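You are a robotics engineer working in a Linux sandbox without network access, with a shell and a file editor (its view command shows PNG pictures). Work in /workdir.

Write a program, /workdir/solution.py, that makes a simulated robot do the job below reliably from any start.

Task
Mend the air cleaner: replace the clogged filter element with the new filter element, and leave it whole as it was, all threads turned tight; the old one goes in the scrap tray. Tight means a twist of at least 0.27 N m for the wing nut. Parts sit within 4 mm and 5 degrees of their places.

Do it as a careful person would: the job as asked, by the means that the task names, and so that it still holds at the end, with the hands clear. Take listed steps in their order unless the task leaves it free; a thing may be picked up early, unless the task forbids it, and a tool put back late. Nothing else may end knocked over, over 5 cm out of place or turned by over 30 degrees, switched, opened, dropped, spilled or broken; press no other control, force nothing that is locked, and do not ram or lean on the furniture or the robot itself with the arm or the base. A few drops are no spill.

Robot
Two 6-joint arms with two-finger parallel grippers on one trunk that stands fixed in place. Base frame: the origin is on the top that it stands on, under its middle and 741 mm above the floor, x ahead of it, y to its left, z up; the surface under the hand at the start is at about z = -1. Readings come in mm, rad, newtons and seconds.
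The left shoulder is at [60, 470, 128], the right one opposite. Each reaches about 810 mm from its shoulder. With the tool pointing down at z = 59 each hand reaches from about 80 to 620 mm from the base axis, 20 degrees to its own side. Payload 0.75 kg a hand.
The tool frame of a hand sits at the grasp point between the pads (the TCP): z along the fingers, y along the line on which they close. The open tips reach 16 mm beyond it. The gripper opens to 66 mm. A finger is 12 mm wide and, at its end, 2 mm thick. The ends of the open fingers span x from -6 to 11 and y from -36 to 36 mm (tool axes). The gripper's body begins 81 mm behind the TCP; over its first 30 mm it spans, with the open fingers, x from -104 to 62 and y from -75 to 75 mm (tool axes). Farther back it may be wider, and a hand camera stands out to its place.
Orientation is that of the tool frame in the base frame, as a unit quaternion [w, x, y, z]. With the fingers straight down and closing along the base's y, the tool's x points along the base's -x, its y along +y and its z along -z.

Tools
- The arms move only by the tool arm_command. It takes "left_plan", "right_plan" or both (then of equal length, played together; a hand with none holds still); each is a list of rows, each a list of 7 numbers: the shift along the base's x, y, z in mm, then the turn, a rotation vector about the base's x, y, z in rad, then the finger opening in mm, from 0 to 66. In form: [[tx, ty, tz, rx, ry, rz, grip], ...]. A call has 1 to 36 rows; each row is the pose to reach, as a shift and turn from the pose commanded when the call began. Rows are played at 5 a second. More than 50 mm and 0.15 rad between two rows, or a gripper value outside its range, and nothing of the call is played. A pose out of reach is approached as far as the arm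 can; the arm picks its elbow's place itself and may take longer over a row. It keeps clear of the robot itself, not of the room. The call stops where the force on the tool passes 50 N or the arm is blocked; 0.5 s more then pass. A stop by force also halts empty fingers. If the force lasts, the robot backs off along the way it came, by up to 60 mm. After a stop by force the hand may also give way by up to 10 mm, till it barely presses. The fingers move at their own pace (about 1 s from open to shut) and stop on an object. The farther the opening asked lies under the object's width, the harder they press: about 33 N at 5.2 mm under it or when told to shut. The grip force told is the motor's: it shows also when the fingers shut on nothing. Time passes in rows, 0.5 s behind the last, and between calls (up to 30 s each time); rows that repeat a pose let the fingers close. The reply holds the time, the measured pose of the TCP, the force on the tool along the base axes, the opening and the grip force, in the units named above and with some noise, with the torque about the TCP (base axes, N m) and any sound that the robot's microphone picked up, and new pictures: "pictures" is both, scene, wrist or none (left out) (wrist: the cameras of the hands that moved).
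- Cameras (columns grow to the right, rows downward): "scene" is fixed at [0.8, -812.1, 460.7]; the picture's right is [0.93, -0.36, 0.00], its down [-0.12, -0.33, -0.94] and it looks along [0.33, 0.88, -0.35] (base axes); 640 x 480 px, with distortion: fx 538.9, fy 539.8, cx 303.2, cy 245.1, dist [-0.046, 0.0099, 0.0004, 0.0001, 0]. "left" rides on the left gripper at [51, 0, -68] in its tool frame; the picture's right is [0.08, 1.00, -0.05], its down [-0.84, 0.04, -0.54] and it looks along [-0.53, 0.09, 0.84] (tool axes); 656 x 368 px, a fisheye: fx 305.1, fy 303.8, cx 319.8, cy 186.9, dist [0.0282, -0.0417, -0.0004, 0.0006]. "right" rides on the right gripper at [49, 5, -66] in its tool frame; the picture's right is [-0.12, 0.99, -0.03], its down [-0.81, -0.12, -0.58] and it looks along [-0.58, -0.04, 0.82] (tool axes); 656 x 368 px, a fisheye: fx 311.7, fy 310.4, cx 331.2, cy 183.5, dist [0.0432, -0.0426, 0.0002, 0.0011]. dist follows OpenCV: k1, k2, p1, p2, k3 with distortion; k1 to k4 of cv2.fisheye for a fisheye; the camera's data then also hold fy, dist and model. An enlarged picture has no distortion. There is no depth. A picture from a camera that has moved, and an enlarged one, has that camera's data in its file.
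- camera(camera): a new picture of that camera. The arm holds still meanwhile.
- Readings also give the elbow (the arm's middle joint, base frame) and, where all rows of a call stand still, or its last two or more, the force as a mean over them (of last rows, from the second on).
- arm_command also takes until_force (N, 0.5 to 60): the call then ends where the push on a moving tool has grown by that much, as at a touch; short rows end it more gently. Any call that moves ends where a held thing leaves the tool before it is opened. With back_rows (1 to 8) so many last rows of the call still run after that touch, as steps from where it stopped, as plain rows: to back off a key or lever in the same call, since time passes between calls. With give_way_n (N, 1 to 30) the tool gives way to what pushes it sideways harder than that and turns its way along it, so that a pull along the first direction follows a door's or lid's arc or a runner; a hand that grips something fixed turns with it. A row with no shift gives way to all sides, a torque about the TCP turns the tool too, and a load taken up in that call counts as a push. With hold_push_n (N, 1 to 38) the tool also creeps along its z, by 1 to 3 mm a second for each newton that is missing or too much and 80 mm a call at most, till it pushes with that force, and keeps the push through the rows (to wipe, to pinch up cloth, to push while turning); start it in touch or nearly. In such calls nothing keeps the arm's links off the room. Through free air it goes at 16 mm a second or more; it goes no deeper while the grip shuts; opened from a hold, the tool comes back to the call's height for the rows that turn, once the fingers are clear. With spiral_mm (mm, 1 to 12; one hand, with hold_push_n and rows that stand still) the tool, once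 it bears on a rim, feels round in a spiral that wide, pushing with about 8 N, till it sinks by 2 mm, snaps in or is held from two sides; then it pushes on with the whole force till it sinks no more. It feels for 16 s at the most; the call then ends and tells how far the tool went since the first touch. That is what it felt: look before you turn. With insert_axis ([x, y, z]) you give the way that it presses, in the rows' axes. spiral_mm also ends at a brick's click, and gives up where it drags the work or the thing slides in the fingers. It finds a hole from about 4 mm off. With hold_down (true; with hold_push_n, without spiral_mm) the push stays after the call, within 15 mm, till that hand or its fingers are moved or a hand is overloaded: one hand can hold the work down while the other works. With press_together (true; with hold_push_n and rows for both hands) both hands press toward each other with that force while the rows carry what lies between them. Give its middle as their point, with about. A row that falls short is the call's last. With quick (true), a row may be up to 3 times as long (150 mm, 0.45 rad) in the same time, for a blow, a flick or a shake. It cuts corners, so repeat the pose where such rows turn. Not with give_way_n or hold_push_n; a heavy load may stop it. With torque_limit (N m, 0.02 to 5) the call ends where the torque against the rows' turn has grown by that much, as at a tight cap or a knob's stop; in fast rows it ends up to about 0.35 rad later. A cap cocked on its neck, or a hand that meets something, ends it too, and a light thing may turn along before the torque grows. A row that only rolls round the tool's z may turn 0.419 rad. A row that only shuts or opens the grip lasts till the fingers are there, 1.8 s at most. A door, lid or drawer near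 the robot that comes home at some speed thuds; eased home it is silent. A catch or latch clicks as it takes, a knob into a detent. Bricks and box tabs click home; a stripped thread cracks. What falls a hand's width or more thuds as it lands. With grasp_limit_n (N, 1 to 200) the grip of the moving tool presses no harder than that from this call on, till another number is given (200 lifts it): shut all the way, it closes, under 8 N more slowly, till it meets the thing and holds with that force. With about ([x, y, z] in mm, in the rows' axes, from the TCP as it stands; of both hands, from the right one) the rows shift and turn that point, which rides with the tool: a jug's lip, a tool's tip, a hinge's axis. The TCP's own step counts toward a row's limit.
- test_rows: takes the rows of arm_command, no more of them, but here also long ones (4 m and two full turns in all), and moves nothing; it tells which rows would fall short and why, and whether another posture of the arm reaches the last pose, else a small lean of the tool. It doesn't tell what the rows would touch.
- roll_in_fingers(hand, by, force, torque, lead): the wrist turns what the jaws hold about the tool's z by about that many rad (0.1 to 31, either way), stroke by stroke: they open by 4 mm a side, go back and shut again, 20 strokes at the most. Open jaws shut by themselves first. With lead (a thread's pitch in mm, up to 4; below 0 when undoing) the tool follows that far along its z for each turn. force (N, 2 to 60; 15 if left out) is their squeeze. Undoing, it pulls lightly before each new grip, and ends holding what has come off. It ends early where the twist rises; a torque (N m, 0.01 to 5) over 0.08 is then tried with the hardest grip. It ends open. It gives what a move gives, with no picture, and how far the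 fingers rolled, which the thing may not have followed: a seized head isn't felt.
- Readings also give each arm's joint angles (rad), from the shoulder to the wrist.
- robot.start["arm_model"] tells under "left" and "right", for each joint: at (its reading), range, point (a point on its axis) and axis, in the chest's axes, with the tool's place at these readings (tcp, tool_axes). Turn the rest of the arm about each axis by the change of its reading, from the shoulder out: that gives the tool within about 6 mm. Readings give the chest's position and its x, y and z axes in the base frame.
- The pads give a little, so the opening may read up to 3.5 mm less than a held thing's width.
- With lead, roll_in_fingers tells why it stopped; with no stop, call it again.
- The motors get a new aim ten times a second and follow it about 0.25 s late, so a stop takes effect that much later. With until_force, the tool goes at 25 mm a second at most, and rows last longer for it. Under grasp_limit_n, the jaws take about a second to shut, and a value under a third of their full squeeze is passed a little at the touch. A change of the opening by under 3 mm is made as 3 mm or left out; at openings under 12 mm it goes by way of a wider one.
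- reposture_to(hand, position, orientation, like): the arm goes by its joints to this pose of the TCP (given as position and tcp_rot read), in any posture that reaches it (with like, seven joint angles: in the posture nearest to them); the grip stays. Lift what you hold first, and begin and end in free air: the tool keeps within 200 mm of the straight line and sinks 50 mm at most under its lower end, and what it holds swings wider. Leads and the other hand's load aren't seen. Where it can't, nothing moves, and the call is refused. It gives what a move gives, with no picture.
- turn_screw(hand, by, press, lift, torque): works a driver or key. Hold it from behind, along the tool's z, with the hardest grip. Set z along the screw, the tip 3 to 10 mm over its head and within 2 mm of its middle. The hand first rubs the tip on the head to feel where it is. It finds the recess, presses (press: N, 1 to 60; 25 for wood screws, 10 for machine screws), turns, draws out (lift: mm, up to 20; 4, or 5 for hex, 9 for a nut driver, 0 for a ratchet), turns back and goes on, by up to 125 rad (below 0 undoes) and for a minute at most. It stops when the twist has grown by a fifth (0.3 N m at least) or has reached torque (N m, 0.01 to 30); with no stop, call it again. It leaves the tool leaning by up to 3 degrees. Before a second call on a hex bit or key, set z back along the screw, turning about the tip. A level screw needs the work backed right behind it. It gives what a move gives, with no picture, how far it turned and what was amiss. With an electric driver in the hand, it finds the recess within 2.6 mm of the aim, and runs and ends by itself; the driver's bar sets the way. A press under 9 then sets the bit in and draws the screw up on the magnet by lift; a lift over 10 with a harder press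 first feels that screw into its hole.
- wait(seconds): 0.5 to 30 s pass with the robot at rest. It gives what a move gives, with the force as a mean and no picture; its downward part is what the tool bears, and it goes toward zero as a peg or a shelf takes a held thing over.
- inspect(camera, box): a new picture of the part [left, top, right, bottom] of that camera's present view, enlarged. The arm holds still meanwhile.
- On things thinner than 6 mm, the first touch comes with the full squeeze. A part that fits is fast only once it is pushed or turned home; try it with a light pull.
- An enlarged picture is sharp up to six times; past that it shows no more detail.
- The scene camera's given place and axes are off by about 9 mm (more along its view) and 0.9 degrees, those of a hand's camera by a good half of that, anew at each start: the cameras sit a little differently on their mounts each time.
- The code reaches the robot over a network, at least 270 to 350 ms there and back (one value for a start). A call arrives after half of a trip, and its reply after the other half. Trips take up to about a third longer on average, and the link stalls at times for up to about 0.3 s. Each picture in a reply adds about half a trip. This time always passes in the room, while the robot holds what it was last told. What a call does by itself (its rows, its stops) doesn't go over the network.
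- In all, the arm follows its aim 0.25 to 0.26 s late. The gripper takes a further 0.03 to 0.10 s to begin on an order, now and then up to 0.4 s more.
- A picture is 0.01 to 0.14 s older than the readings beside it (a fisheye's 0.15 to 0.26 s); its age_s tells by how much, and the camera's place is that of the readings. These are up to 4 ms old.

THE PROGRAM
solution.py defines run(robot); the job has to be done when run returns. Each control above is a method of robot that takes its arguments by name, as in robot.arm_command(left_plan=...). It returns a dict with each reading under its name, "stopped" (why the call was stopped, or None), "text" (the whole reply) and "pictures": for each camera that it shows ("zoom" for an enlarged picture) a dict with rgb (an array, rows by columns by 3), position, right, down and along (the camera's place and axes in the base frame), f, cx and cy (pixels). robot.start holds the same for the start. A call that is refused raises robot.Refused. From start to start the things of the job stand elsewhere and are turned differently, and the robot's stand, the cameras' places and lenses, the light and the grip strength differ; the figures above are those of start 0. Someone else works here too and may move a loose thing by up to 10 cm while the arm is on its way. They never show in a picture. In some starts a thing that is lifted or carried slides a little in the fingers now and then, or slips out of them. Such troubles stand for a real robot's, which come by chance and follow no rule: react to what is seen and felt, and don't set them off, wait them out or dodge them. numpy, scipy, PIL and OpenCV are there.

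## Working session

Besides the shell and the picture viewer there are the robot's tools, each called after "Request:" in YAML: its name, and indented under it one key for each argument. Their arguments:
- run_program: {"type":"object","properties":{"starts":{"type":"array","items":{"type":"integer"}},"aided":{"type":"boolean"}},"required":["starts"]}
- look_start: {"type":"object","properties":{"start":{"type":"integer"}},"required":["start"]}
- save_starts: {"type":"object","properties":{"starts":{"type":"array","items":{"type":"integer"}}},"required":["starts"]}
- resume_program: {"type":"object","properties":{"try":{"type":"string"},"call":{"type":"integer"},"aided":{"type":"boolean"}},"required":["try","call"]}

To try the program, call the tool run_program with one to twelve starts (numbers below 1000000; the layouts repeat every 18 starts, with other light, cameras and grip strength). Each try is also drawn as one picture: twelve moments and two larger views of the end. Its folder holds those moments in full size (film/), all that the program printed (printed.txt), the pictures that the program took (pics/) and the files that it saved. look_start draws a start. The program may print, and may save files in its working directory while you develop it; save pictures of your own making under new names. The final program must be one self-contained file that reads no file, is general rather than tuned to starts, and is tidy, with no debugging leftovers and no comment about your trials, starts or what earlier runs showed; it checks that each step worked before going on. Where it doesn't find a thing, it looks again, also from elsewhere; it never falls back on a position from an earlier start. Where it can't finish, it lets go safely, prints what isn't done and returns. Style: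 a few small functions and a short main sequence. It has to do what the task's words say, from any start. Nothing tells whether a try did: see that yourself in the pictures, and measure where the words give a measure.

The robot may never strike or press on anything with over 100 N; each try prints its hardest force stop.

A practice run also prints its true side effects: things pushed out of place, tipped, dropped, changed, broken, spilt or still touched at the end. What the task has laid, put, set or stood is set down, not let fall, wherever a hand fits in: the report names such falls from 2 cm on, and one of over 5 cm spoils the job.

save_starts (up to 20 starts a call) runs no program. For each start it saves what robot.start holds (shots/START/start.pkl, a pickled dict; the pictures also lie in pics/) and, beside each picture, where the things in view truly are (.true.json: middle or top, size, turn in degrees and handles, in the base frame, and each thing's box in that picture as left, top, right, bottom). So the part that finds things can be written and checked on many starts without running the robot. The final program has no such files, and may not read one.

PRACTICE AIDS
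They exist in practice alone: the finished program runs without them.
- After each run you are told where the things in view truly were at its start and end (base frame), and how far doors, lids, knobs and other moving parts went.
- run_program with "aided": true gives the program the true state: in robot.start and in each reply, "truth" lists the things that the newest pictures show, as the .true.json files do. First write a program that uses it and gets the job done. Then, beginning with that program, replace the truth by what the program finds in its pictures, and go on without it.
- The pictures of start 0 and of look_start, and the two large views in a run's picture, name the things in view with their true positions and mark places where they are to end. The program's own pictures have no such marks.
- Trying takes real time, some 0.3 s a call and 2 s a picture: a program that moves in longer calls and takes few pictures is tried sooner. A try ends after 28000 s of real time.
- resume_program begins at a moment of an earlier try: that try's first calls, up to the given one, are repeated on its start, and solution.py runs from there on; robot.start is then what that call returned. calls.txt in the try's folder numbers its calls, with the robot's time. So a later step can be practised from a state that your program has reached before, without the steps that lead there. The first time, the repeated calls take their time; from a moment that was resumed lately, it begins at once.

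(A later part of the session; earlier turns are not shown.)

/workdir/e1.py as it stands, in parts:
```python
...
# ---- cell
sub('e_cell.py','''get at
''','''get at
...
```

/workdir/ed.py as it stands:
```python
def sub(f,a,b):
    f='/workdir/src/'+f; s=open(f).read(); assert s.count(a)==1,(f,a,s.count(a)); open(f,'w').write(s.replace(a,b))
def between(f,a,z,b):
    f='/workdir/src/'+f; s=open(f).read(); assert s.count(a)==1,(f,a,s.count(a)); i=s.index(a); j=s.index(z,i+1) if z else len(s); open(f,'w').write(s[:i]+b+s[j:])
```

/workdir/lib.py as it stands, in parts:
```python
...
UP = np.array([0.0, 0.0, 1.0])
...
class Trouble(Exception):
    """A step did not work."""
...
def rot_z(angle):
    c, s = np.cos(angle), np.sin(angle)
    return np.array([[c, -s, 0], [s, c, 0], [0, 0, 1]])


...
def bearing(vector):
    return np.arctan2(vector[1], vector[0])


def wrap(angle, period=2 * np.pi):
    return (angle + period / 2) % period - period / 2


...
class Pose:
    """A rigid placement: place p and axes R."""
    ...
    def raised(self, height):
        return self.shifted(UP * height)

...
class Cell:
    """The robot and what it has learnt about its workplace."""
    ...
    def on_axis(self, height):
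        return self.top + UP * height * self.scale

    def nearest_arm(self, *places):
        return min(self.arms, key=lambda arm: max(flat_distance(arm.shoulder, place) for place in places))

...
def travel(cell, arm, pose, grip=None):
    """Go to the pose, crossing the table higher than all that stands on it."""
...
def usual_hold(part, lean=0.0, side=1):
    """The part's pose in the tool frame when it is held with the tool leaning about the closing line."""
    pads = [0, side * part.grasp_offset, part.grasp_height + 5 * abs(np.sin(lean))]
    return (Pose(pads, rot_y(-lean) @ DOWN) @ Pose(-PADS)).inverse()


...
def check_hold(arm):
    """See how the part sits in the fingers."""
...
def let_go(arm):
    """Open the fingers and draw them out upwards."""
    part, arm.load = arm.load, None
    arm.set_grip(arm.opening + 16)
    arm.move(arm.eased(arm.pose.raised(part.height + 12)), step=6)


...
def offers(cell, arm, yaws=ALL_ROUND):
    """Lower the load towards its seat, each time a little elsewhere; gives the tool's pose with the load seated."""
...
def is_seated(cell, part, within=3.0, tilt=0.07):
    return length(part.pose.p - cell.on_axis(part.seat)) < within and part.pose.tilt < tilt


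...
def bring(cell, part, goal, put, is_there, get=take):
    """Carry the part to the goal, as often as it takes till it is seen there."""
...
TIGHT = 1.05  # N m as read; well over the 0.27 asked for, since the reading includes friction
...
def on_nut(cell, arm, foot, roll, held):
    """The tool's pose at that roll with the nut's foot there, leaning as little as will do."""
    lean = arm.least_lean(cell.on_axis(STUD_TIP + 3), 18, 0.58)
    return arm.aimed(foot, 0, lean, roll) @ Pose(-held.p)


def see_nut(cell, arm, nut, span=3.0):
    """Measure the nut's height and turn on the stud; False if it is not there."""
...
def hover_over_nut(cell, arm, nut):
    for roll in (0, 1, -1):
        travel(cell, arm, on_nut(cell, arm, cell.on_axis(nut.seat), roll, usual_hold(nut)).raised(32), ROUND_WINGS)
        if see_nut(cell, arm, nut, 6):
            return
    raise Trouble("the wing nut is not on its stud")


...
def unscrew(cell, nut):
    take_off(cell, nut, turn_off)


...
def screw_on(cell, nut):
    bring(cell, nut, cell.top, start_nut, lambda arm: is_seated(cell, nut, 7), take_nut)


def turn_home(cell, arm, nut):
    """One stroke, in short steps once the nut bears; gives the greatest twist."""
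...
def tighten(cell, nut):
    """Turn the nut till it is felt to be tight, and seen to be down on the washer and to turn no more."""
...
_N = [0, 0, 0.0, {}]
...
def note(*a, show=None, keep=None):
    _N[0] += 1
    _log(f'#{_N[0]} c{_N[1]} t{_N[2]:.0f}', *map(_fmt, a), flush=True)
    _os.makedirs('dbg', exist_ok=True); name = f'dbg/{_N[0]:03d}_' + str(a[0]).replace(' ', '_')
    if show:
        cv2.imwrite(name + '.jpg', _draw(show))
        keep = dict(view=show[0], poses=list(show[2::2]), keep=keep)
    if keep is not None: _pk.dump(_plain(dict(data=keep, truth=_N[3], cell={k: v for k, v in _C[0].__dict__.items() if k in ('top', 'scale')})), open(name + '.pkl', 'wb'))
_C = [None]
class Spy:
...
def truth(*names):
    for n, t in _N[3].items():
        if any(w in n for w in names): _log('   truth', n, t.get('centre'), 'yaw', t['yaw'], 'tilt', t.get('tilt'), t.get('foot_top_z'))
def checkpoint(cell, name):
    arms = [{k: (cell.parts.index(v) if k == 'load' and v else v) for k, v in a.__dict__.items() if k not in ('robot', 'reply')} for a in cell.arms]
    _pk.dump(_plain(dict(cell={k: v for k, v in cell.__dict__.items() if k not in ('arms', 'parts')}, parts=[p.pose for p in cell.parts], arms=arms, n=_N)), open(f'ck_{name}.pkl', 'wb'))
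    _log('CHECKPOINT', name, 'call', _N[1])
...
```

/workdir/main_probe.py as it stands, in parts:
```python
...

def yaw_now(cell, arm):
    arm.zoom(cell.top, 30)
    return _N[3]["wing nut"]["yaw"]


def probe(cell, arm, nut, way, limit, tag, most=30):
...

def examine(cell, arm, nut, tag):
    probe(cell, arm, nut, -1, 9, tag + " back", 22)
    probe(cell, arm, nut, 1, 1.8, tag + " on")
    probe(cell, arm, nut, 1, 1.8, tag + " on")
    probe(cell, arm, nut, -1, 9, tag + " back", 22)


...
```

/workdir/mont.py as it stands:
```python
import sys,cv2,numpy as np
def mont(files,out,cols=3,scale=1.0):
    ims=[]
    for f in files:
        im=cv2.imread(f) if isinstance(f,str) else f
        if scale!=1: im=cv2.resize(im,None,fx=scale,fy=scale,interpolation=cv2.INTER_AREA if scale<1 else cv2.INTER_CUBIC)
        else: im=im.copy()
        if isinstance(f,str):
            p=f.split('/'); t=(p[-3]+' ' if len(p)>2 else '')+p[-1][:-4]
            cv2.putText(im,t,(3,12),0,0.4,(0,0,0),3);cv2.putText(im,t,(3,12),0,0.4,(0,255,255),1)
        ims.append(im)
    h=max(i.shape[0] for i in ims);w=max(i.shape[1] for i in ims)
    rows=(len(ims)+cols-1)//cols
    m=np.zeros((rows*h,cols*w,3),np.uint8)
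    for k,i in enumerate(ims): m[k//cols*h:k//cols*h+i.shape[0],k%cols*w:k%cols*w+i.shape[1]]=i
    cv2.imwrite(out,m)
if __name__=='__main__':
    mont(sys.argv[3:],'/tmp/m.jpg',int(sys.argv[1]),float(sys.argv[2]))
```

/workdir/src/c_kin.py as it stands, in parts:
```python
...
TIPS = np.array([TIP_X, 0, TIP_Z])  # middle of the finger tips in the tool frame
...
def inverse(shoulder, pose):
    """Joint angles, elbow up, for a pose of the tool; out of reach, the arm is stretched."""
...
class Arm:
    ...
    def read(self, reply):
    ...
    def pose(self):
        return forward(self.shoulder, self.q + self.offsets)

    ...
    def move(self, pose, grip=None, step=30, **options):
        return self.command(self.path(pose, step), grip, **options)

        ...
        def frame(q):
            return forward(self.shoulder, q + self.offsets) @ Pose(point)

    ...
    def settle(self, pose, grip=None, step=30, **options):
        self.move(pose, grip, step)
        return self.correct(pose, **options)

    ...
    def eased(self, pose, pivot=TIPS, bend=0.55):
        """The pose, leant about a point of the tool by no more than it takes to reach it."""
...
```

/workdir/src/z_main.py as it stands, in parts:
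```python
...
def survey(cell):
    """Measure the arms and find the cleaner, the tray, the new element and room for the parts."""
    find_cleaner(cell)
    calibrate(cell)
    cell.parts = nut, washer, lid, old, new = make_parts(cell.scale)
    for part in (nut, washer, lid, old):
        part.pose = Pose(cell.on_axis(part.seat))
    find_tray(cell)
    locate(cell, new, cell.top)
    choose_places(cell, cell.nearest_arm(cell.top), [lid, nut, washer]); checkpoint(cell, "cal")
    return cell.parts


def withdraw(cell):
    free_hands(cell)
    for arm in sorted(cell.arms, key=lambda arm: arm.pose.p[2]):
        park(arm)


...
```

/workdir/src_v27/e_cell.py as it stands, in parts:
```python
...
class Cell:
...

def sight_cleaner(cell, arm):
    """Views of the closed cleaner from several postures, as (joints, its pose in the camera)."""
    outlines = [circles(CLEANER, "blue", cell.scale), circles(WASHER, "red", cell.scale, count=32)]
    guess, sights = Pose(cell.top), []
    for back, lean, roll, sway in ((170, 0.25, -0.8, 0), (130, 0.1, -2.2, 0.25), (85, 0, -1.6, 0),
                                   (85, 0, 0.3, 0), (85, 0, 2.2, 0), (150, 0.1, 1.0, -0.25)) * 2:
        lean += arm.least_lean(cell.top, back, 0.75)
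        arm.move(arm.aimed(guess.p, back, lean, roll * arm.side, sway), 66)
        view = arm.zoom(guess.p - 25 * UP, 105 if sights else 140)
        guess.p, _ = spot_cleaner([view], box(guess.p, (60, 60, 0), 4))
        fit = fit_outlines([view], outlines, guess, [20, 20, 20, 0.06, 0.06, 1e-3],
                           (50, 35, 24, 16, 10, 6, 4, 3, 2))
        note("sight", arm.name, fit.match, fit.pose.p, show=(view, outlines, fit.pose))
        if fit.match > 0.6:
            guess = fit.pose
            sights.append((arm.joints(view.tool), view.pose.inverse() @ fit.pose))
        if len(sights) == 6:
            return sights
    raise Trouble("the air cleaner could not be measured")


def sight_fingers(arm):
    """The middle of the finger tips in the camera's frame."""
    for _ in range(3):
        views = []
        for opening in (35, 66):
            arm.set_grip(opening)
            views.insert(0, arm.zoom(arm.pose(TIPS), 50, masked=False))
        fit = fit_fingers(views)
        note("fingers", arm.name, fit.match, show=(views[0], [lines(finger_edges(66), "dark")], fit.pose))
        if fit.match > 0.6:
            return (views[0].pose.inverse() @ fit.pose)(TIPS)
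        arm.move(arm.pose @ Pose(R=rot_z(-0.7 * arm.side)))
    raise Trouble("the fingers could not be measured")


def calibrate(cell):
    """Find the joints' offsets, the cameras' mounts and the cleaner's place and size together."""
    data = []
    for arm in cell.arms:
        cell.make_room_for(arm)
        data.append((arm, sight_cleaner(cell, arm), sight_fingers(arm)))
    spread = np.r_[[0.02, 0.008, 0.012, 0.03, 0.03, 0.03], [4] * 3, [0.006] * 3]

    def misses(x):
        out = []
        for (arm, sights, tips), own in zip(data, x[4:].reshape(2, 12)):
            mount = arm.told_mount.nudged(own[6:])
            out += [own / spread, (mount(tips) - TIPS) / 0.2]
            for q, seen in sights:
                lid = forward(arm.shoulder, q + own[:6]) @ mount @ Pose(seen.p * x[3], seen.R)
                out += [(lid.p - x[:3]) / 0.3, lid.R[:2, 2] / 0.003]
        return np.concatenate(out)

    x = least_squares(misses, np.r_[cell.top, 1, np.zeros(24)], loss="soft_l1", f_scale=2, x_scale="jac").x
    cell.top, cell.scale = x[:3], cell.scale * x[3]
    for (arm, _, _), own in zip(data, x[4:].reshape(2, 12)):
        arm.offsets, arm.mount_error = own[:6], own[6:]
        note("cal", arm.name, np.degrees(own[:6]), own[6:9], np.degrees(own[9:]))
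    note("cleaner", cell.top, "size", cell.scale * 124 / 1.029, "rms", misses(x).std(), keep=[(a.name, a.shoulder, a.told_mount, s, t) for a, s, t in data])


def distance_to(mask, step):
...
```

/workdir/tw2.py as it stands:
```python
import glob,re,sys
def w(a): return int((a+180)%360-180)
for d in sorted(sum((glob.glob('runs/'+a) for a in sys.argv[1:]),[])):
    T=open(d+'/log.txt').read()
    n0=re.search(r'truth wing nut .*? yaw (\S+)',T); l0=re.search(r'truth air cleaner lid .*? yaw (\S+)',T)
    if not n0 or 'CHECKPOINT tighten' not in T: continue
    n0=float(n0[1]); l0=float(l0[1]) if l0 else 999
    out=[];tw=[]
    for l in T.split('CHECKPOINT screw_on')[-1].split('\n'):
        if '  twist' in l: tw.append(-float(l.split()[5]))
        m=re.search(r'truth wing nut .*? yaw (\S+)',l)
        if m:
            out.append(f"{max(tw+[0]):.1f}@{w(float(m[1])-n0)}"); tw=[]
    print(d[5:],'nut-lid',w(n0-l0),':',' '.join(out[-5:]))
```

```bash
cd /workdir
grep "sight\|fingers\| cal \|cleaner" runs/030_start52/log.txt | cut -c1-150; grep "sight\|fingers\| cal \|cleaner" runs/026_start52/log.txt | grep -v truth| cut -c1-150; ls runs/027_start101/film | head -20; python3 - <<'E'
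import cv2,glob
f=sorted(glob.glob('/workdir/runs/027_start101/pics/*_zoom.png'))
im=cv2.imread('/workdir/runs/027_start101/pics/000_scene.png')[110:430,390:640]
cv2.imwrite('/tmp/l.png',cv2.resize(im,None,fx=3.5,fy=3.5,interpolation=cv2.INTER_CUBIC))
E
ls *.png *.jpg 2>/dev/null | head; ls runs/001*/pics | head -20
```

```text
#2 c8 t12 sight left 0.65 [ 303.67 -124.5   151.71]
#3 c10 t16 sight left 0.81 [ 307.94 -126.61  153.75]
#4 c12 t18 sight left 0.84 [ 307.81 -128.51  153.29]
#5 c14 t23 sight left 0.78 [ 307.21 -120.93  148.02]
#6 c16 t28 sight left 0.93 [ 315.92 -121.66  150.86]
#7 c18 t32 sight left 0.83 [ 312.18 -118.16  152.42]
#8 c24 t38 fingers left 0.62
#9 c28 t46 sight right 0.93 [ 322.93 -133.62  150.34]
#10 c30 t50 sight right 0.89 [ 329.42 -136.59  142.02]
#11 c32 t53 sight right 0.96 [ 326.27 -128.59  146.4 ]
#12 c34 t58 sight right 0.95 [ 320.04 -129.69  147.17]
#13 c36 t63 sight right 0.84 [ 323.85 -135.65  147.13]
#14 c38 t66 sight right 0.9 [ 323.25 -131.8   156.5 ]
#15 c44 t72 fingers right 0.94
#16 c44 t72 cal left [ 0.28 -1.99  3.38  1.17 -1.9   2.06] [-2.47  3.48 14.04] [-0.08  0.01 -0.07]
#17 c44 t72 cal right [-2.6  -0.68  3.    5.17 -2.96  3.66] [ 3.87 -4.38 -3.26] [ 0.02 -0.57  0.1 ]
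#18 c44 t72 cleaner [ 320.19 -126.11  135.64] size 146.7 rms 3.33
CHECKPOINT cal call 59
#3 c10 t13 sight left 0.65 [ 304.29 -124.28  152.27]
#4 c12 t17 sight left 0.81 [ 307.38 -127.04  153.74]
#5 c14 t20 sight left 0.87 [ 307.55 -128.67  153.31]
#6 c16 t24 sight left 0.89 [ 307.01 -121.37  148.35]
#7 c18 t29 sight left 0.94 [ 315.63 -121.96  151.03]
#8 c20 t33 sight left 0.85 [ 312.32 -118.1   152.7 ]
#10 c26 t39 fingers left 0.95
#11 c30 t47 sight right 0.93 [ 325.11 -132.19  152.11]
#12 c32 t51 sight right 0.89 [ 329.27 -136.45  142.19]
#13 c34 t54 sight right 0.98 [ 326.48 -128.69  146.31]
#14 c36 t59 sight right 0.95 [ 319.57 -129.79  147.23]
#15 c38 t64 sight right 0.85 [ 324.32 -135.72  147.49]
#16 c40 t67 sight right 0.91 [ 323.17 -131.96  156.74]
#17 c46 t73 fingers right 0.94
#18 c46 t73 cal left [-0.05 -0.62  0.77  1.21 -0.25  2.  ] [-0.47  3.94 -4.32] [ 0.15 -0.46  0.03]
#19 c46 t73 cal right [-1.79 -0.6  -0.25  5.18 -0.    3.9 ] [ 3.93 -4.36 -3.56] [ 0.07 -0.4   0.12]
#20 c46 t73 cleaner [ 314.9  -122.61  149.7 ] size 148.84 rms 0.95
CHECKPOINT cal call 61
00_0s.png
01_51s.png
02_100s.png
03_148s.png
04_237s.png
05_382s.png
06_589s.png
07_770s.png
08_950s.png
09_1111s.png
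10_1373s.png
11_1630s.pngls: cannot access 'runs/001*/pics': No such file or directory
```

View /tmp/l.png

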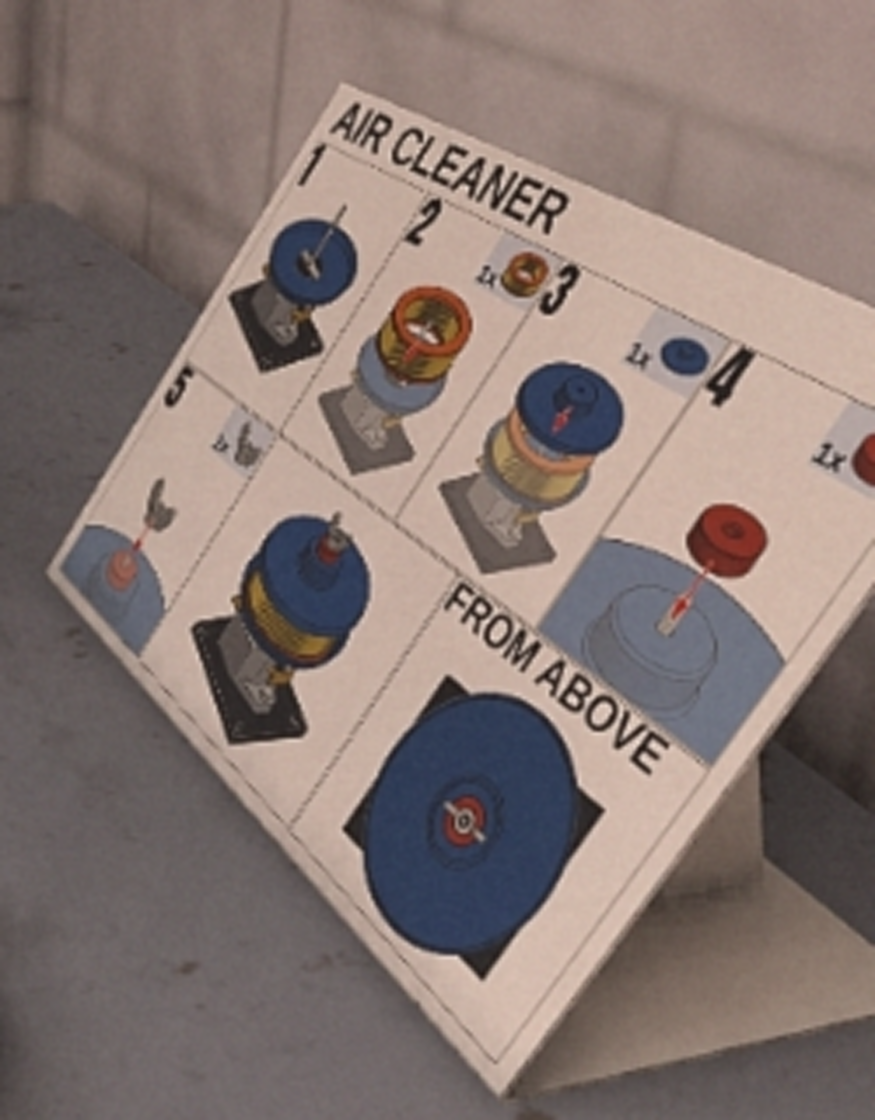

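```bash
cd /workdir && python3 - <<'E'
s=open('/workdir/main_probe.py').read()
s=s[:s.index('def examine')]+'''def press_stack(cell, arm, nut):
    tool = on_nut(cell, arm, cell.on_axis(8) - UP * 2, 0, usual_hold(nut))
    travel(cell, arm, tool.raised(25), 14)
    arm.settle(tool.raised(8), 14, step=5)
    out = []
    for z in np.arange(4, -60, -2.0):
        if not arm.move(arm.eased(tool.raised(z)), step=2, contact=True): break
        out.append(f"{arm.support:.0f}@{arm.pose.p[2] - tool.p[2]:.1f}")
        if arm.support > 38: break
    note("PRESS", *out)
    arm.move(arm.eased(tool.raised(25)), step=5)


@guarded
def run(robot):
    n = 0
    while True:
        try: _os.mkdir(f"/workdir/var/{n}"); break
        except FileExistsError: n += 1
    cell = _C[0] = Cell(Spy(robot))
    nut, washer, lid, old, new = survey(cell)
    arm = cell.nearest_arm(cell.top)
    tag = ["washer", "lid", "old", "press"][n % 4]
    print("variant", tag)
    unscrew(cell, nut); checkpoint(cell, "unscrew")
    middle = {"washer": [], "lid": [(take_off, lid), (fit_on, lid)],
              "old": [(take_off, lid), (scrap, old), (fit_on, old), (fit_on, lid)],
              "press": [(take_off, lid), (scrap, old), (fit_on, new), (fit_on, lid)]}[tag]
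    for step, part in [(take_off, washer)] + middle + [(fit_on, washer)]:
        step(cell, part); checkpoint(cell, step.__name__ + "_" + part.name[:3])
    if tag == "press": press_stack(cell, arm, nut)
    screw_on(cell, nut); checkpoint(cell, "screw_on")
    tighten(cell, nut); checkpoint(cell, "tighten"); truth("lid", "washer", "element")
    probe(cell, arm, nut, -1, 9, tag + " back", 24)
    withdraw(cell)
'''
open('/workdir/src/z_main.py','w').write(s); open('/workdir/main_var.py','w').write(s)
E
./build.sh && cp main_full.py src/z_main.py; rm -rf var; mkdir var
```

```text
(no output)
```

Request:
run_program:
  starts: [18,36,54,0,13,49,67,38]
  aided: true

```text
start 18: the program ran to its end; ended at 1010 s after 572 calls; force stops 0; side effects: ac nut was turned back after it was tightened; picture: runs/031_start18/film.png
truly, at the start (base frame, mm): new filter element middle [195.0, -300.0, 18.0], turned 165.0 degrees; air cleaner lid middle [359.0, -46.0, 116.0], turned -101.0 degrees; sealing washer middle [359.0, -46.0, 133.0], turned -101.0 degrees; wing nut middle [359.0, -46.0, 146.0], turned -101.0 degrees; clogged filter element middle [359.0, -46.0, 91.0], turned -101.0 degrees; scrap top [385.0, 304.0, 3.0], turned -114.0 degrees; scrap tray middle [385.0, 304.0, 16.0], turned -114.0 degrees; air cleaner leaflet middle [596.0, -249.0, 133.0], turned -103.0 degrees
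truly, at the end (base frame, mm): new filter element middle [195.0, -300.0, 18.0], turned 165.0 degrees; air cleaner lid middle [358.0, -45.0, 116.0], turned -102.0 degrees; sealing washer middle [359.0, -46.0, 133.0], turned 113.0 degrees; wing nut middle [359.0, -46.0, 146.0], turned 33.0 degrees; clogged filter element middle [359.0, -46.0, 91.0], turned -101.0 degrees; scrap top [385.0, 304.0, 3.0], turned -114.0 degrees; scrap tray middle [385.0, 304.0, 16.0], turned -114.0 degrees
variant washer

start 36: the program ran to its end; ended at 893 s after 530 calls; force stops 0; side effects: ac nut was turned back after it was tightened; picture: runs/031_start36/film.png
truly, at the start (base frame, mm): new filter element middle [195.0, -300.0, 18.0], turned 165.0 degrees; air cleaner lid middle [359.0, -46.0, 116.0], turned -101.0 degrees; sealing washer middle [359.0, -46.0, 133.0], turned -101.0 degrees; wing nut middle [359.0, -46.0, 146.0], turned -101.0 degrees; clogged filter element middle [359.0, -46.0, 91.0], turned -101.0 degrees; scrap top [385.0, 304.0, 3.0], turned -114.0 degrees; scrap tray middle [385.0, 304.0, 16.0], turned -114.0 degrees; air cleaner leaflet middle [596.0, -249.0, 133.0], turned -103.0 degrees
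truly, at the end (base frame, mm): new filter element middle [195.0, -300.0, 18.0], turned 165.0 degrees; air cleaner lid middle [360.0, -47.0, 116.0], turned -101.0 degrees; sealing washer middle [359.0, -45.0, 133.0], turned -148.0 degrees; wing nut middle [359.0, -46.0, 146.0], turned 61.0 degrees; clogged filter element middle [359.0, -46.0, 91.0], turned -101.0 degrees; scrap top [385.0, 304.0, 3.0], turned -114.0 degrees; scrap tray middle [385.0, 304.0, 16.0], turned -114.0 degrees
variant washer

start 54: the program ran to its end; ended at 1110 s after 640 calls; force stops 1, the hardest at 50 N; side effects: ac nut was turned back after it was tightened; picture: runs/031_start54/film.png
truly, at the start (base frame, mm): new filter element middle [195.0, -300.0, 18.0], turned 165.0 degrees; air cleaner lid middle [359.0, -46.0, 116.0], turned -101.0 degrees; sealing washer middle [359.0, -46.0, 133.0], turned -101.0 degrees; wing nut middle [359.0, -46.0, 146.0], turned -101.0 degrees; clogged filter element middle [359.0, -46.0, 91.0], turned -101.0 degrees; scrap top [385.0, 304.0, 3.0], turned -114.0 degrees; air cleaner leaflet middle [596.0, -249.0, 133.0], turned -103.0 degrees; scrap tray middle [385.0, 304.0, 16.0], turned -114.0 degrees
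truly, at the end (base frame, mm): new filter element middle [195.0, -300.0, 18.0], turned 165.0 degrees; air cleaner lid middle [360.0, -45.0, 116.0], turned -101.0 degrees; sealing washer middle [360.0, -46.0, 133.0], turned 85.0 degrees; wing nut middle [359.0, -46.0, 146.0], turned 59.0 degrees; clogged filter element middle [359.0, -46.0, 91.0], turned -101.0 degrees; scrap top [385.0, 304.0, 3.0], turned -114.0 degrees; scrap tray middle [385.0, 304.0, 16.0], turned -114.0 degrees
variant lid

start 0: the program ran to its end; ended at 1197 s after 729 calls; force stops 0; side effects: ac nut was turned back after it was tightened; picture: runs/031_start0/film.png
truly, at the start (base frame, mm): new filter element middle [195.0, -300.0, 18.0], turned 165.0 degrees; air cleaner lid middle [359.0, -46.0, 116.0], turned -101.0 degrees; sealing washer middle [359.0, -46.0, 133.0], turned -101.0 degrees; wing nut middle [359.0, -46.0, 146.0], turned -101.0 degrees; clogged filter element middle [359.0, -46.0, 91.0], turned -101.0 degrees; scrap top [385.0, 304.0, 3.0], turned -114.0 degrees; scrap tray middle [385.0, 304.0, 16.0], turned -114.0 degrees; air cleaner leaflet middle [596.0, -249.0, 133.0], turned -103.0 degrees
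truly, at the end (base frame, mm): new filter element middle [195.0, -300.0, 18.0], turned 165.0 degrees; air cleaner lid middle [359.0, -45.0, 116.0], turned -102.0 degrees; sealing washer middle [359.0, -45.0, 133.0], turned -108.0 degrees; wing nut middle [359.0, -46.0, 146.0], turned 30.0 degrees; clogged filter element middle [360.0, -45.0, 91.0], turned -114.0 degrees; scrap top [385.0, 304.0, 3.0], turned -114.0 degrees; scrap tray middle [385.0, 304.0, 16.0], turned -114.0 degrees
variant old

start 13: the program ran to its end; ended at 1252 s after 751 calls; force stops 0; side effects: ac nut was turned back after it was tightened; picture: runs/031_start13/film.png
truly, at the start (base frame, mm): new filter element middle [291.0, 294.0, 13.0], turned -26.0 degrees; air cleaner lid middle [271.0, -44.0, 123.0], turned -101.0 degrees; sealing washer middle [271.0, -44.0, 142.0], turned -101.0 degrees; wing nut middle [271.0, -44.0, 158.0], turned -101.0 degrees; clogged filter element middle [271.0, -44.0, 94.0], turned -101.0 degrees; scrap top [155.0, -241.0, -6.0], turned -94.0 degrees; scrap tray middle [155.0, -241.0, 6.0], turned -94.0 degrees; air cleaner leaflet middle [500.0, -346.0, 129.0], turned -100.0 degrees
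truly, at the end (base frame, mm): new filter element middle [291.0, 294.0, 13.0], turned -26.0 degrees; air cleaner lid middle [271.0, -44.0, 123.0], turned -102.0 degrees; sealing washer middle [271.0, -44.0, 142.0], turned -102.0 degrees; wing nut middle [271.0, -44.0, 158.0], turned 75.0 degrees; clogged filter element middle [271.0, -43.0, 94.0], turned -99.0 degrees; scrap top [155.0, -241.0, -6.0], turned -94.0 degrees; scrap tray middle [155.0, -241.0, 6.0], turned -94.0 degrees; air cleaner leaflet middle [500.0, -346.0, 129.0], turned -100.0 degrees
variant old

start 49: the program ran to its end; ended at 1067 s after 632 calls; force stops 0; side effects: ac nut was turned back after it was tightened; picture: runs/031_start49/film.png
truly, at the start (base frame, mm): new filter element middle [291.0, 293.0, 13.0], turned -26.0 degrees; air cleaner lid middle [271.0, -45.0, 123.0], turned -101.0 degrees; sealing washer middle [271.0, -45.0, 142.0], turned -101.0 degrees; wing nut middle [271.0, -45.0, 158.0], turned -101.0 degrees; clogged filter element middle [271.0, -45.0, 94.0], turned -101.0 degrees; scrap top [155.0, -241.0, -6.0], turned -94.0 degrees; air cleaner leaflet middle [500.0, -346.0, 129.0], turned -100.0 degrees; scrap tray middle [155.0, -241.0, 6.0], turned -94.0 degrees
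truly, at the end (base frame, mm): new filter element middle [291.0, 293.0, 13.0], turned -26.0 degrees; air cleaner lid middle [271.0, -44.0, 123.0], turned -102.0 degrees; sealing washer middle [272.0, -44.0, 142.0], turned 62.0 degrees; wing nut middle [271.0, -45.0, 158.0], turned 75.0 degrees; clogged filter element middle [270.0, -46.0, 94.0], turned -101.0 degrees; scrap top [155.0, -241.0, -6.0], turned -94.0 degrees; scrap tray middle [155.0, -241.0, 6.0], turned -94.0 degrees; air cleaner leaflet middle [500.0, -346.0, 129.0], turned -100.0 degrees
variant lid

start 67: the program ran to its end; ended at 1479 s after 839 calls; force stops 0; side effects: none; picture: runs/031_start67/film.png
truly, at the start (base frame, mm): new filter element middle [291.0, 293.0, 13.0], turned -26.0 degrees; air cleaner lid middle [271.0, -45.0, 123.0], turned -101.0 degrees; sealing washer middle [271.0, -45.0, 142.0], turned -101.0 degrees; wing nut middle [271.0, -45.0, 158.0], turned -101.0 degrees; clogged filter element middle [271.0, -45.0, 94.0], turned -101.0 degrees; scrap top [155.0, -241.0, -6.0], turned -94.0 degrees; scrap tray middle [155.0, -241.0, 6.0], turned -94.0 degrees; air cleaner leaflet middle [500.0, -346.0, 129.0], turned -100.0 degrees
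truly, at the end (base frame, mm): new filter element middle [271.0, -45.0, 94.0], turned -87.0 degrees; air cleaner lid middle [271.0, -44.0, 123.0], turned -99.0 degrees; sealing washer middle [271.0, -44.0, 142.0], turned 74.0 degrees; wing nut middle [271.0, -45.0, 158.0], turned -61.0 degrees; clogged filter element middle [159.0, -242.0, 16.0], turned -95.0 degrees; scrap top [155.0, -241.0, -6.0], turned -94.0 degrees; scrap tray middle [155.0, -241.0, 6.0], turned -94.0 degrees; air cleaner leaflet middle [500.0, -346.0, 129.0], turned -100.0 degrees
variant press

start 38: the program ran to its end; ended at 1491 s after 868 calls; force stops 1, the hardest at 50 N; side effects: none; picture: runs/031_start38/film.png
truly, at the start (base frame, mm): new filter element middle [267.0, -240.0, 19.0], turned 62.0 degrees; air cleaner lid middle [340.0, 51.0, 128.0], turned -89.0 degrees; sealing washer middle [340.0, 51.0, 147.0], turned -89.0 degrees; wing nut middle [340.0, 51.0, 163.0], turned -34.0 degrees; clogged filter element middle [340.0, 51.0, 100.0], turned -89.0 degrees; scrap top [316.0, 375.0, 1.0], turned -75.0 degrees; scrap tray middle [316.0, 375.0, 12.0], turned -75.0 degrees; air cleaner leaflet middle [564.0, -210.0, 135.0], turned -82.0 degrees
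truly, at the end (base frame, mm): new filter element middle [341.0, 52.0, 100.0], turned 123.0 degrees; air cleaner lid middle [341.0, 51.0, 128.0], turned -88.0 degrees; sealing washer middle [340.0, 51.0, 147.0], turned -88.0 degrees; wing nut middle [340.0, 51.0, 162.0], turned 40.0 degrees; clogged filter element middle [316.0, 383.0, 22.0], turned -48.0 degrees; scrap top [316.0, 375.0, 1.0], turned -75.0 degrees; scrap tray middle [316.0, 375.0, 12.0], turned -75.0 degrees
variant press
```

```bash
cd /workdir; for s in 18 54 0 13 67 38; do echo "== $s"; grep "PROBE\|PRESS\|^  !" runs/031_start$s/log.txt | sed 's/^#[0-9]* //' | cut -c1-250; done; python3 tw2.py '031_*' 2>&1| cut -c1-120
```

```text
== 18
c563 t994 PROBE washer back y-50 27@-50 32@-50 27@-50 22@-50 17@-50 26@-50 44@-46 38@-42 30@-37 23@-32 15@-27 8@-22 7@-17 11@-13 5@-8 7@-3 4@1 4@5 5@10 11@15 6@19 4@24 4@29 6@33 open 12.8
== 54
  ! c114 t227 stopped in row 1 (right hand): the force on the tool passed its limit at 50 N (the readings are from after the stop); the commande
c631 t1095 PROBE lid back y-49 30@-48 27@-44 27@-41 27@-36 19@-31 9@-26 7@-21 6@-16 2@-11 5@-6 7@-2 9@3 2@8 5@12 7@17 2@22 5@27 10@31 7@36 4@40 5@45 9@50 2@54 6@59 open 12.1
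== 0
c720 t1182 PROBE old back y-49 26@-49 28@-49 25@-49 22@-49 11@-49 10@-49 29@-49 41@-46 33@-41 26@-37 23@-31 10@-26 3@-21 5@-16 5@-12 6@-7 5@-3 7@2 5@7 -1@12 6@16 4@20 7@25 9@29 open 12.7
== 13
c742 t1238 PROBE old back y-34 35@-34 32@-30 34@-26 27@-22 19@-17 12@-12 13@-7 9@0 4@5 6@10 8@15 9@20 9@24 7@29 5@33 8@38 2@43 6@47 9@52 11@57 6@61 4@66 10@70 7@75 open 13.7
== 67
c503 t966 PRESS 5@4.2 -3@3.2 4@-0.1 -6@0.2 9@-0.2 19@-0.3 21@-0.3 21@-0.2 23@-0.2 22@-0.2 23@-0.2 22@-0.0 23@-0.0 23@-0.0 19@0.0 19@0.0 24@0.1 34@0.1 25@0.2 28@0.3 34@0.3 34@0.3 29@0.3 28@0.4 37@0.5 33@0.5 34@0.5 32@0.4 33@0.4 39@0.4
  ! c723 t1340 ["right hand out of reach, approached as far as the arm can: row 1 (row 1: the arm can't take that pose from this posture; short b
  ! c740 t1363 ["right hand out of reach, approached as far as the arm can: row 1 (row 1: the arm can't take that pose from this posture; short b
  ! c759 t1388 ["right hand out of reach, approached as far as the arm can: row 1 (row 1: the arm can't take that pose from this posture; short b
  ! c775 t1409 ["right hand out of reach, approached as far as the arm can: row 1 (row 1: the arm can't take that pose from this posture; short b
c830 t1462 PROBE press back y-135 37@-135 36@-135 34@-134 29@-134 18@-134 22@-134 22@-134 51@-133 59@-131 79@-129 150@-126 163@-118 149@-115 112@-111 11@-102 113@-101 120@-97 113@-93 106@-88 93@-83 66@-77 57@-72 37@-67 21@-61 open 14.5
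== 38
c521 t950 PRESS 6@3.3 4@2.1 5@1.0 0@1.0 8@0.7 5@0.9 20@0.7 14@0.7 22@0.7 25@0.7 20@0.7 23@0.8 16@0.8 30@0.7 33@0.7 20@0.8 23@0.8 30@0.8 23@0.8 41@0.7
  ! c552 t1007 stopped in row 3 (left hand): the force on the tool passed its limit at 50 N (the readings are from after the stop); the commanded
c859 t1476 PROBE press back y-36 41@-35 43@-35 33@-35 34@-35 31@-34 26@-34 20@-34 49@-34 96@-33 62@-27 109@-24 124@-20 113@-15 86@-10 71@-4 91@0 80@5 77@10 61@15 55@19 48@24 1@31 4@36 2@40 open 14.1
031_start0 nut-lid 0 : 0.0@3 0.0@-177 1.2@52 1.1@52 0.0@131
031_start13 nut-lid 0 : 0.0@11 0.0@-170 1.1@67 1.6@67 0.0@176
031_start18 nut-lid 1 : 0.0@3 0.0@-177 1.4@51 1.6@51 0.0@134
031_start36 nut-lid 0 : 0.0@1 0.0@-178 1.5@53 1.5@53 0.0@162
031_start38 nut-lid 55 : 0.8@39 1.1@17 1.5@1 1.4@-2 0.0@74
031_start49 nut-lid 0 : 0.0@9 0.0@-171 1.1@66 1.2@66 0.0@176
031_start54 nut-lid -1 : 0.0@2 0.0@-178 1.8@52 1.6@52 0.0@160
031_start67 nut-lid -1 : 1.6@-6 1.1@-15 1.4@-29 1.2@-34 0.0@40
```

```bash
cd /workdir && d=runs/031_start67/dbg; ls $d | grep -i "new\|clog" | grep jpg | tr '\n' ' '; python3 mont.py 3 0.62 $(ls $d/*measured_new*.jpg) $(ls $d/*hover_new*.jpg) $(ls $d/*measured_clog*.jpg)
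```

```text
022_measured_new_element.jpg 076_measured_clogged_element.jpg 078_hover_clogged_element.jpg 079_held_clogged_element.jpg 081_held_clogged_element.jpg 083_measured_clogged_element.jpg 086_measured_new_element.jpg 088_hover_new_element.jpg 089_held_new_element.jpg 090_held_new_element.jpg 092_held_new_element.jpg 094_measured_new_element.jpg 
```

View /tmp/m.jpg

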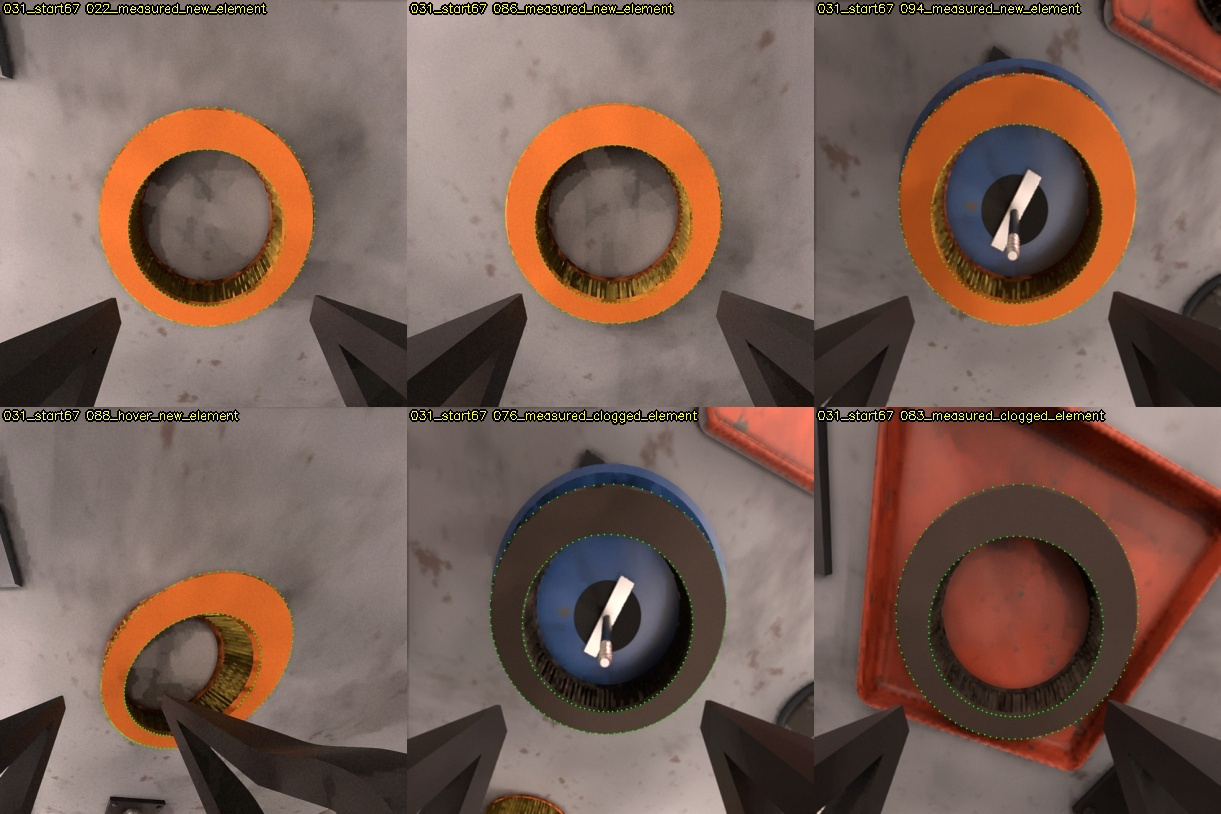

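```bash
cd /workdir; grep -h " fingers " runs/02[1-8]_*/log.txt runs/03*/log.txt | grep "^#" | grep -v TROUBLE | awk '{print $6}' | sort -n | head -14 | tr '\n' ' '; echo; grep -h " rms " runs/02[1-8]_*/log.txt runs/03*/log.txt | awk '{print $NF}' | sort -rn | head -24 | tr '\n' ' '; echo; grep -h " rms " runs/02[1-8]_*/log.txt runs/03*/log.txt | wc -l; grep " rms " runs/02[1-8]_*/log.txt runs/03*/log.txt | awk '$NF>0.85{print substr($1,6,13), $NF}' | tr '\n' ' '; grep -n "def fit_fingers" -A22 src/*.py | cut -d- -f3-; grep -A1 "c723" runs/031_start67/log.txt | cut -c1-200; grep -B6 "! c723" runs/031_start67/log.txt | cut -c1-120; grep -B4 -A3 "! c114" runs/031_start54/log.txt | cut -c1-120;  grep -B3 -A9 "! c552" runs/031_start38/log.txt | cut -c1-120
```

```text
0.62 0.62 0.7 0.7 0.85 0.86 0.87 0.87 0.88 0.88 0.88 0.89 0.89 0.9 
3.33 1.32 1.06 1.03 1.02 1.01 1.01 0.99 0.99 0.99 0.99 0.98 0.98 0.98 0.98 0.97 0.97 0.96 0.95 0.95 0.95 0.95 0.95 0.94 
75
021_start1/lo 0.94 021_start11/l 0.97 021_start17/l 1.01 021_start2/lo 0.9 021_start4/lo 0.98 021_start6/lo 0.95 022_start18/l 0.86 022_start19/l 1.02 022_start21/l 0.93 022_start22/l 0.94 022_start28/l 1.06 022_start29/l 0.99 022_start31/l 0.92 022_start32/l 0.94 022_start34/l 1.32 023_start19/l 0.97 023_start21/l 0.92 023_start27/l 0.91 023_start31/l 0.99 024_start36/l 0.89 024_start37/l 0.92 024_start38/l 0.98 024_start39/l 0.98 024_start42/l 0.88 024_start43/l 0.93 024_start46/l 0.88 024_start49/l 0.89 025_start37/l 0.95 025_start39/l 0.99 025_start46/l 0.93 026_start47/l 0.99 026_start50/l 0.87 026_start51/l 0.88 026_start52/l 0.95 026_start53/l 0.98 026_start54/l 0.87 026_start57/l 0.95 026_start67/l 0.87 028_start101/ 0.86 028_start110/ 0.96 028_start111/ 0.87 030_start101/ 0.9 030_start110/ 0.94 030_start111/ 1.03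 030_start51/l 0.89 030_start52/l 3.33 030_start53/l 0.95 030_start57/l 0.93 031_start13/l 0.87 031_start18/l 0.87 031_start36/l 0.94 031_start38/l 1.01 031_start67/l 0.94 src/d_find.py:139:def fit_fingers(views):
    """The true pose of the tool as the fingers show it in views from one place."""
    shifts = box(0, (14, 14, 16), 1.6) @ views[0].tool.R.T
    score, outlines = 0, [lines(finger_edges(view.opening), "dark") for view in views]
    for view, outline in zip(views, outlines):
        points, _, normals = (part[::2] for part in outline.seen(view, view.tool))
        pixels = view.project(view.tool(points) + shifts[:, None])
        dark = cv2.GaussianBlur(view.feature("dark"), (0, 0), 3)
        contrast = sample(dark, pixels - 5 * normals) - sample(dark, pixels + 5 * normals)
        score += np.clip(contrast, -0.15, 0.15).mean(1)
    guess = views[0].tool.shifted(shifts[score.argmax()])
    return fit_outlines(views[:1], outlines[:1], guess, [2, 2, 2, 0.006, 0.006, 0.006], (10, 8, 6, 4, 3, 2))
  ! c723 t1340 ["right hand out of reach, approached as far as the arm can: row 1 (row 1: the arm can't take that pose from this posture; short b
#180 c724 t1340 nut 0.6 [ 0.11 -0.19 -0.87] 72.14
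#174 c716 t1330   twist 0.24 -0.72 14.6 0.4
#175 c717 t1331   twist 0.3 -0.38 14.6 14.6
#176 c718 t1332   twist 0.36 -0.89 14.6 -0.8
#177 c719 t1334   twist 0.42 -0.72 14.6 7.2
#178 c720 t1335   twist 0.48 -1.04 14.6 3.5
#179 c721 t1336   twist 0.54 -1.55 14.6 4.0
  ! c723 t1340 ["right hand out of reach, approached as far as the arm can: row 1 (row 1: the arm can't take that pose f
#37 c107 t213 pull 11 0.95 -24.4 11.9
#38 c109 t216   grip shift 60 [-0.42  0.2   3.1 ]
#39 c110 t216 nut 0.67 [ 0.07 -0.17  1.6 ] 29.91
   truth wing nut [359.0, -46.0, 148.0] yaw 31.0 tilt 0 [139.0, 158.0]
  ! c114 t227 stopped in row 1 (right hand): the force on the tool passed its limit at 50 N (the readings are from after
#40 c115 t228 gripped 11.9 0.44
#41 c123 t246 pull 13 0.09 -27.5 11.9
#42 c126 t248 nut 0.65 [ 0.15 -0.35  2.  ] 29.7
   truth wing nut [35.0, 195.0, 34.0] yaw -39.0 tilt 0 [24.0, 45.0]
#127 c545 t996 held wing nut 0.5 13.4 [ 4.01  0.48 19.19] [ 0.   -0.   -0.11  0.    0.    0.04]
   truth wing nut [341.0, 51.0, 188.0] yaw 99.0 tilt 1 [177.0, 198.0]
  ! c552 t1007 stopped in row 3 (left hand): the force on the tool passed its limit at 50 N (the readings are from after
#128 c553 t1008 lowered 4.75 5.07 -2.4 -2.5
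#129 c554 t1008 held wing nut 0.4 13.6 [ 4.01  0.19 16.14] [-0.   -0.3  -3.06 -0.    0.   -1.48]
   truth wing nut [341.0, 51.0, 169.0] yaw 100.0 tilt 3 [157.0, 181.0]
#130 c554 t1008 offered wing nut [-0.2  -1.08  8.13] 0.41
#131 c557 t1020 held wing nut 0.55 13.4 [ 4.01  0.23 16.53] [-0.    0.04  0.4   0.   -0.    0.9 ]
   truth wing nut [340.0, 51.0, 166.0] yaw 167.0 tilt 0 [156.0, 177.0]
#132 c558 t1022 pull 1 0.19 -22.5 13.4
#133 c560 t1024   grip shift 60 [ 0.48  0.73 -2.3 ]
#134 c565 t1034 measured wing nut 0.64 [337.55  50.92 156.65] [0.19 0.16 3.71] 0.33
```

```bash
cd /workdir && cat > e9.py <<'E'
from ed import *
sub('e_cell.py','def sight_cleaner(cell, arm):','def sight_cleaner(cell, arm, extra_roll):')
sub('e_cell.py','roll * arm.side, sway), 66)','(roll + extra_roll) * arm.side, sway), 66)')
sub('e_cell.py','''camera's frame."""
    for _ in range(3):
''','''camera's frame, seen against a plainer ground if need be."""
    sights = []
    for _ in range(4):
''')
between('e_cell.py','''        if fit.match > 0.6:
            return (views''','    data = []','''        sights.append((fit.match, (views[0].pose.inverse() @ fit.pose)(TIPS)))
        if fit.match > 0.8:
            break
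        arm.move(arm.pose @ Pose(R=rot_z(-0.7 * arm.side)))
    return max(sights, key=lambda sight: sight[0])[1]


def calibrate(cell, extra_roll):
    """Find the joints' offsets, the cameras' mounts and the cleaner's place and size; False if the views disagree."""
''')
sub('e_cell.py','sight_cleaner(cell, arm), sight','sight_cleaner(cell, arm, extra_roll), sight')
sub('e_cell.py','''x_scale="jac").x
''','''x_scale="jac").x
    note("calibration", misses(x).std())
    if misses(x).std() > 1.4:
        return False
''')
sub('e_cell.py','''for a, s, t in data])
''','''for a, s, t in data])
    return True
''')
sub('z_main.py','''    calibrate(cell)
''','''    if not any(calibrate(cell, extra_roll) for extra_roll in (0, 0.35, -0.35, 0.15)):
        raise Trouble("the arms could not be calibrated")
''')
E
python3 e9.py && cp src/z_main.py main_full.py && python3 - <<'E'
s=open('/workdir/main_var.py').read()
s=open('/workdir/main_full.py').read().split('@guarded')[0]+s[s.index('def yaw_now'):s.index('def press_stack')]+'''
def put_matched(cell, arm):
    check_hold(arm)
    change = np.radians(_N[3]["air cleaner lid"]["yaw"] * 0 + cell.yaw0 - _N[3]["new filter element"]["yaw"])
    for _ in offers(cell, arm, [bearing(-arm.pose.R[:, 0]) + change]):
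        if is_seated(cell, arm.load, 6, 0.2):
            return let_go(arm)
    raise Trouble("no")


@guarded
def run(robot):
    cell = _C[0] = Cell(Spy(robot))
    nut, washer, lid, old, new = survey(cell)
    cell.yaw0 = _N[3]["air cleaner lid"]["yaw"]
    kind = "AE" if new.pose.p[1] > 0 else "DCBA"
    n = 0
    while True:
        try: _os.mkdir(f"/workdir/var/{kind}{n}"); break
        except FileExistsError: n += 1
    arm = cell.nearest_arm(cell.top)
    tag = kind[n % len(kind)]
    print("variant", tag)
    unscrew(cell, nut); checkpoint(cell, "unscrew")
    def matched(cell, part):
        bring(cell, part, cell.on_axis(part.seat), put_matched, lambda arm: not part.fell and is_seated(cell, part))
    opened = [(take_off, lid), (scrap, old)]
    steps = {"A": opened + [(fit_on, new), (fit_on, lid), (fit_on, washer)],
             "E": opened + [(matched, new), (fit_on, lid), (fit_on, washer)],
             "B": opened, "C": [], "D": opened + [(fit_on, new), (fit_on, lid)]}[tag]
    for step, part in [(take_off, washer)] + steps:
        step(cell, part); checkpoint(cell, step.__name__ + "_" + part.name[:3])
    screw_on(cell, nut); checkpoint(cell, "screw_on")
    if tag in "AE":
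        tighten(cell, nut); checkpoint(cell, "tighten"); truth("lid", "washer", "element")
        for i in range(3): probe(cell, arm, nut, -1, 9, tag + " back", 24)
    else:
        hover_over_nut(cell, arm, nut)
        nut.seat = 0
        for i in range(40 if tag != "B" else 30):
            before = nut.pose.yaw
            twist = turn_home(cell, arm, nut)
            if not see_nut(cell, arm, nut):
                t = _N[3]["wing nut"]; nut.pose = Pose(nut.pose.p - 0.5 * UP, rot_z(np.radians(t["yaw"])))
            if twist >= TIGHT and abs(wrap(nut.pose.yaw - before, np.pi)) < 0.1: break
        checkpoint(cell, "tighten")
        for i in range(2): probe(cell, arm, nut, -1, 9, tag + " back", 24)
    withdraw(cell)
'''
open('/workdir/src/z_main.py','w').write(s); open('/workdir/main_var2.py','w').write(s)
E
./build.sh && cp main_full.py src/z_main.py; rm -rf var; mkdir var
```

```text
(no output)
```

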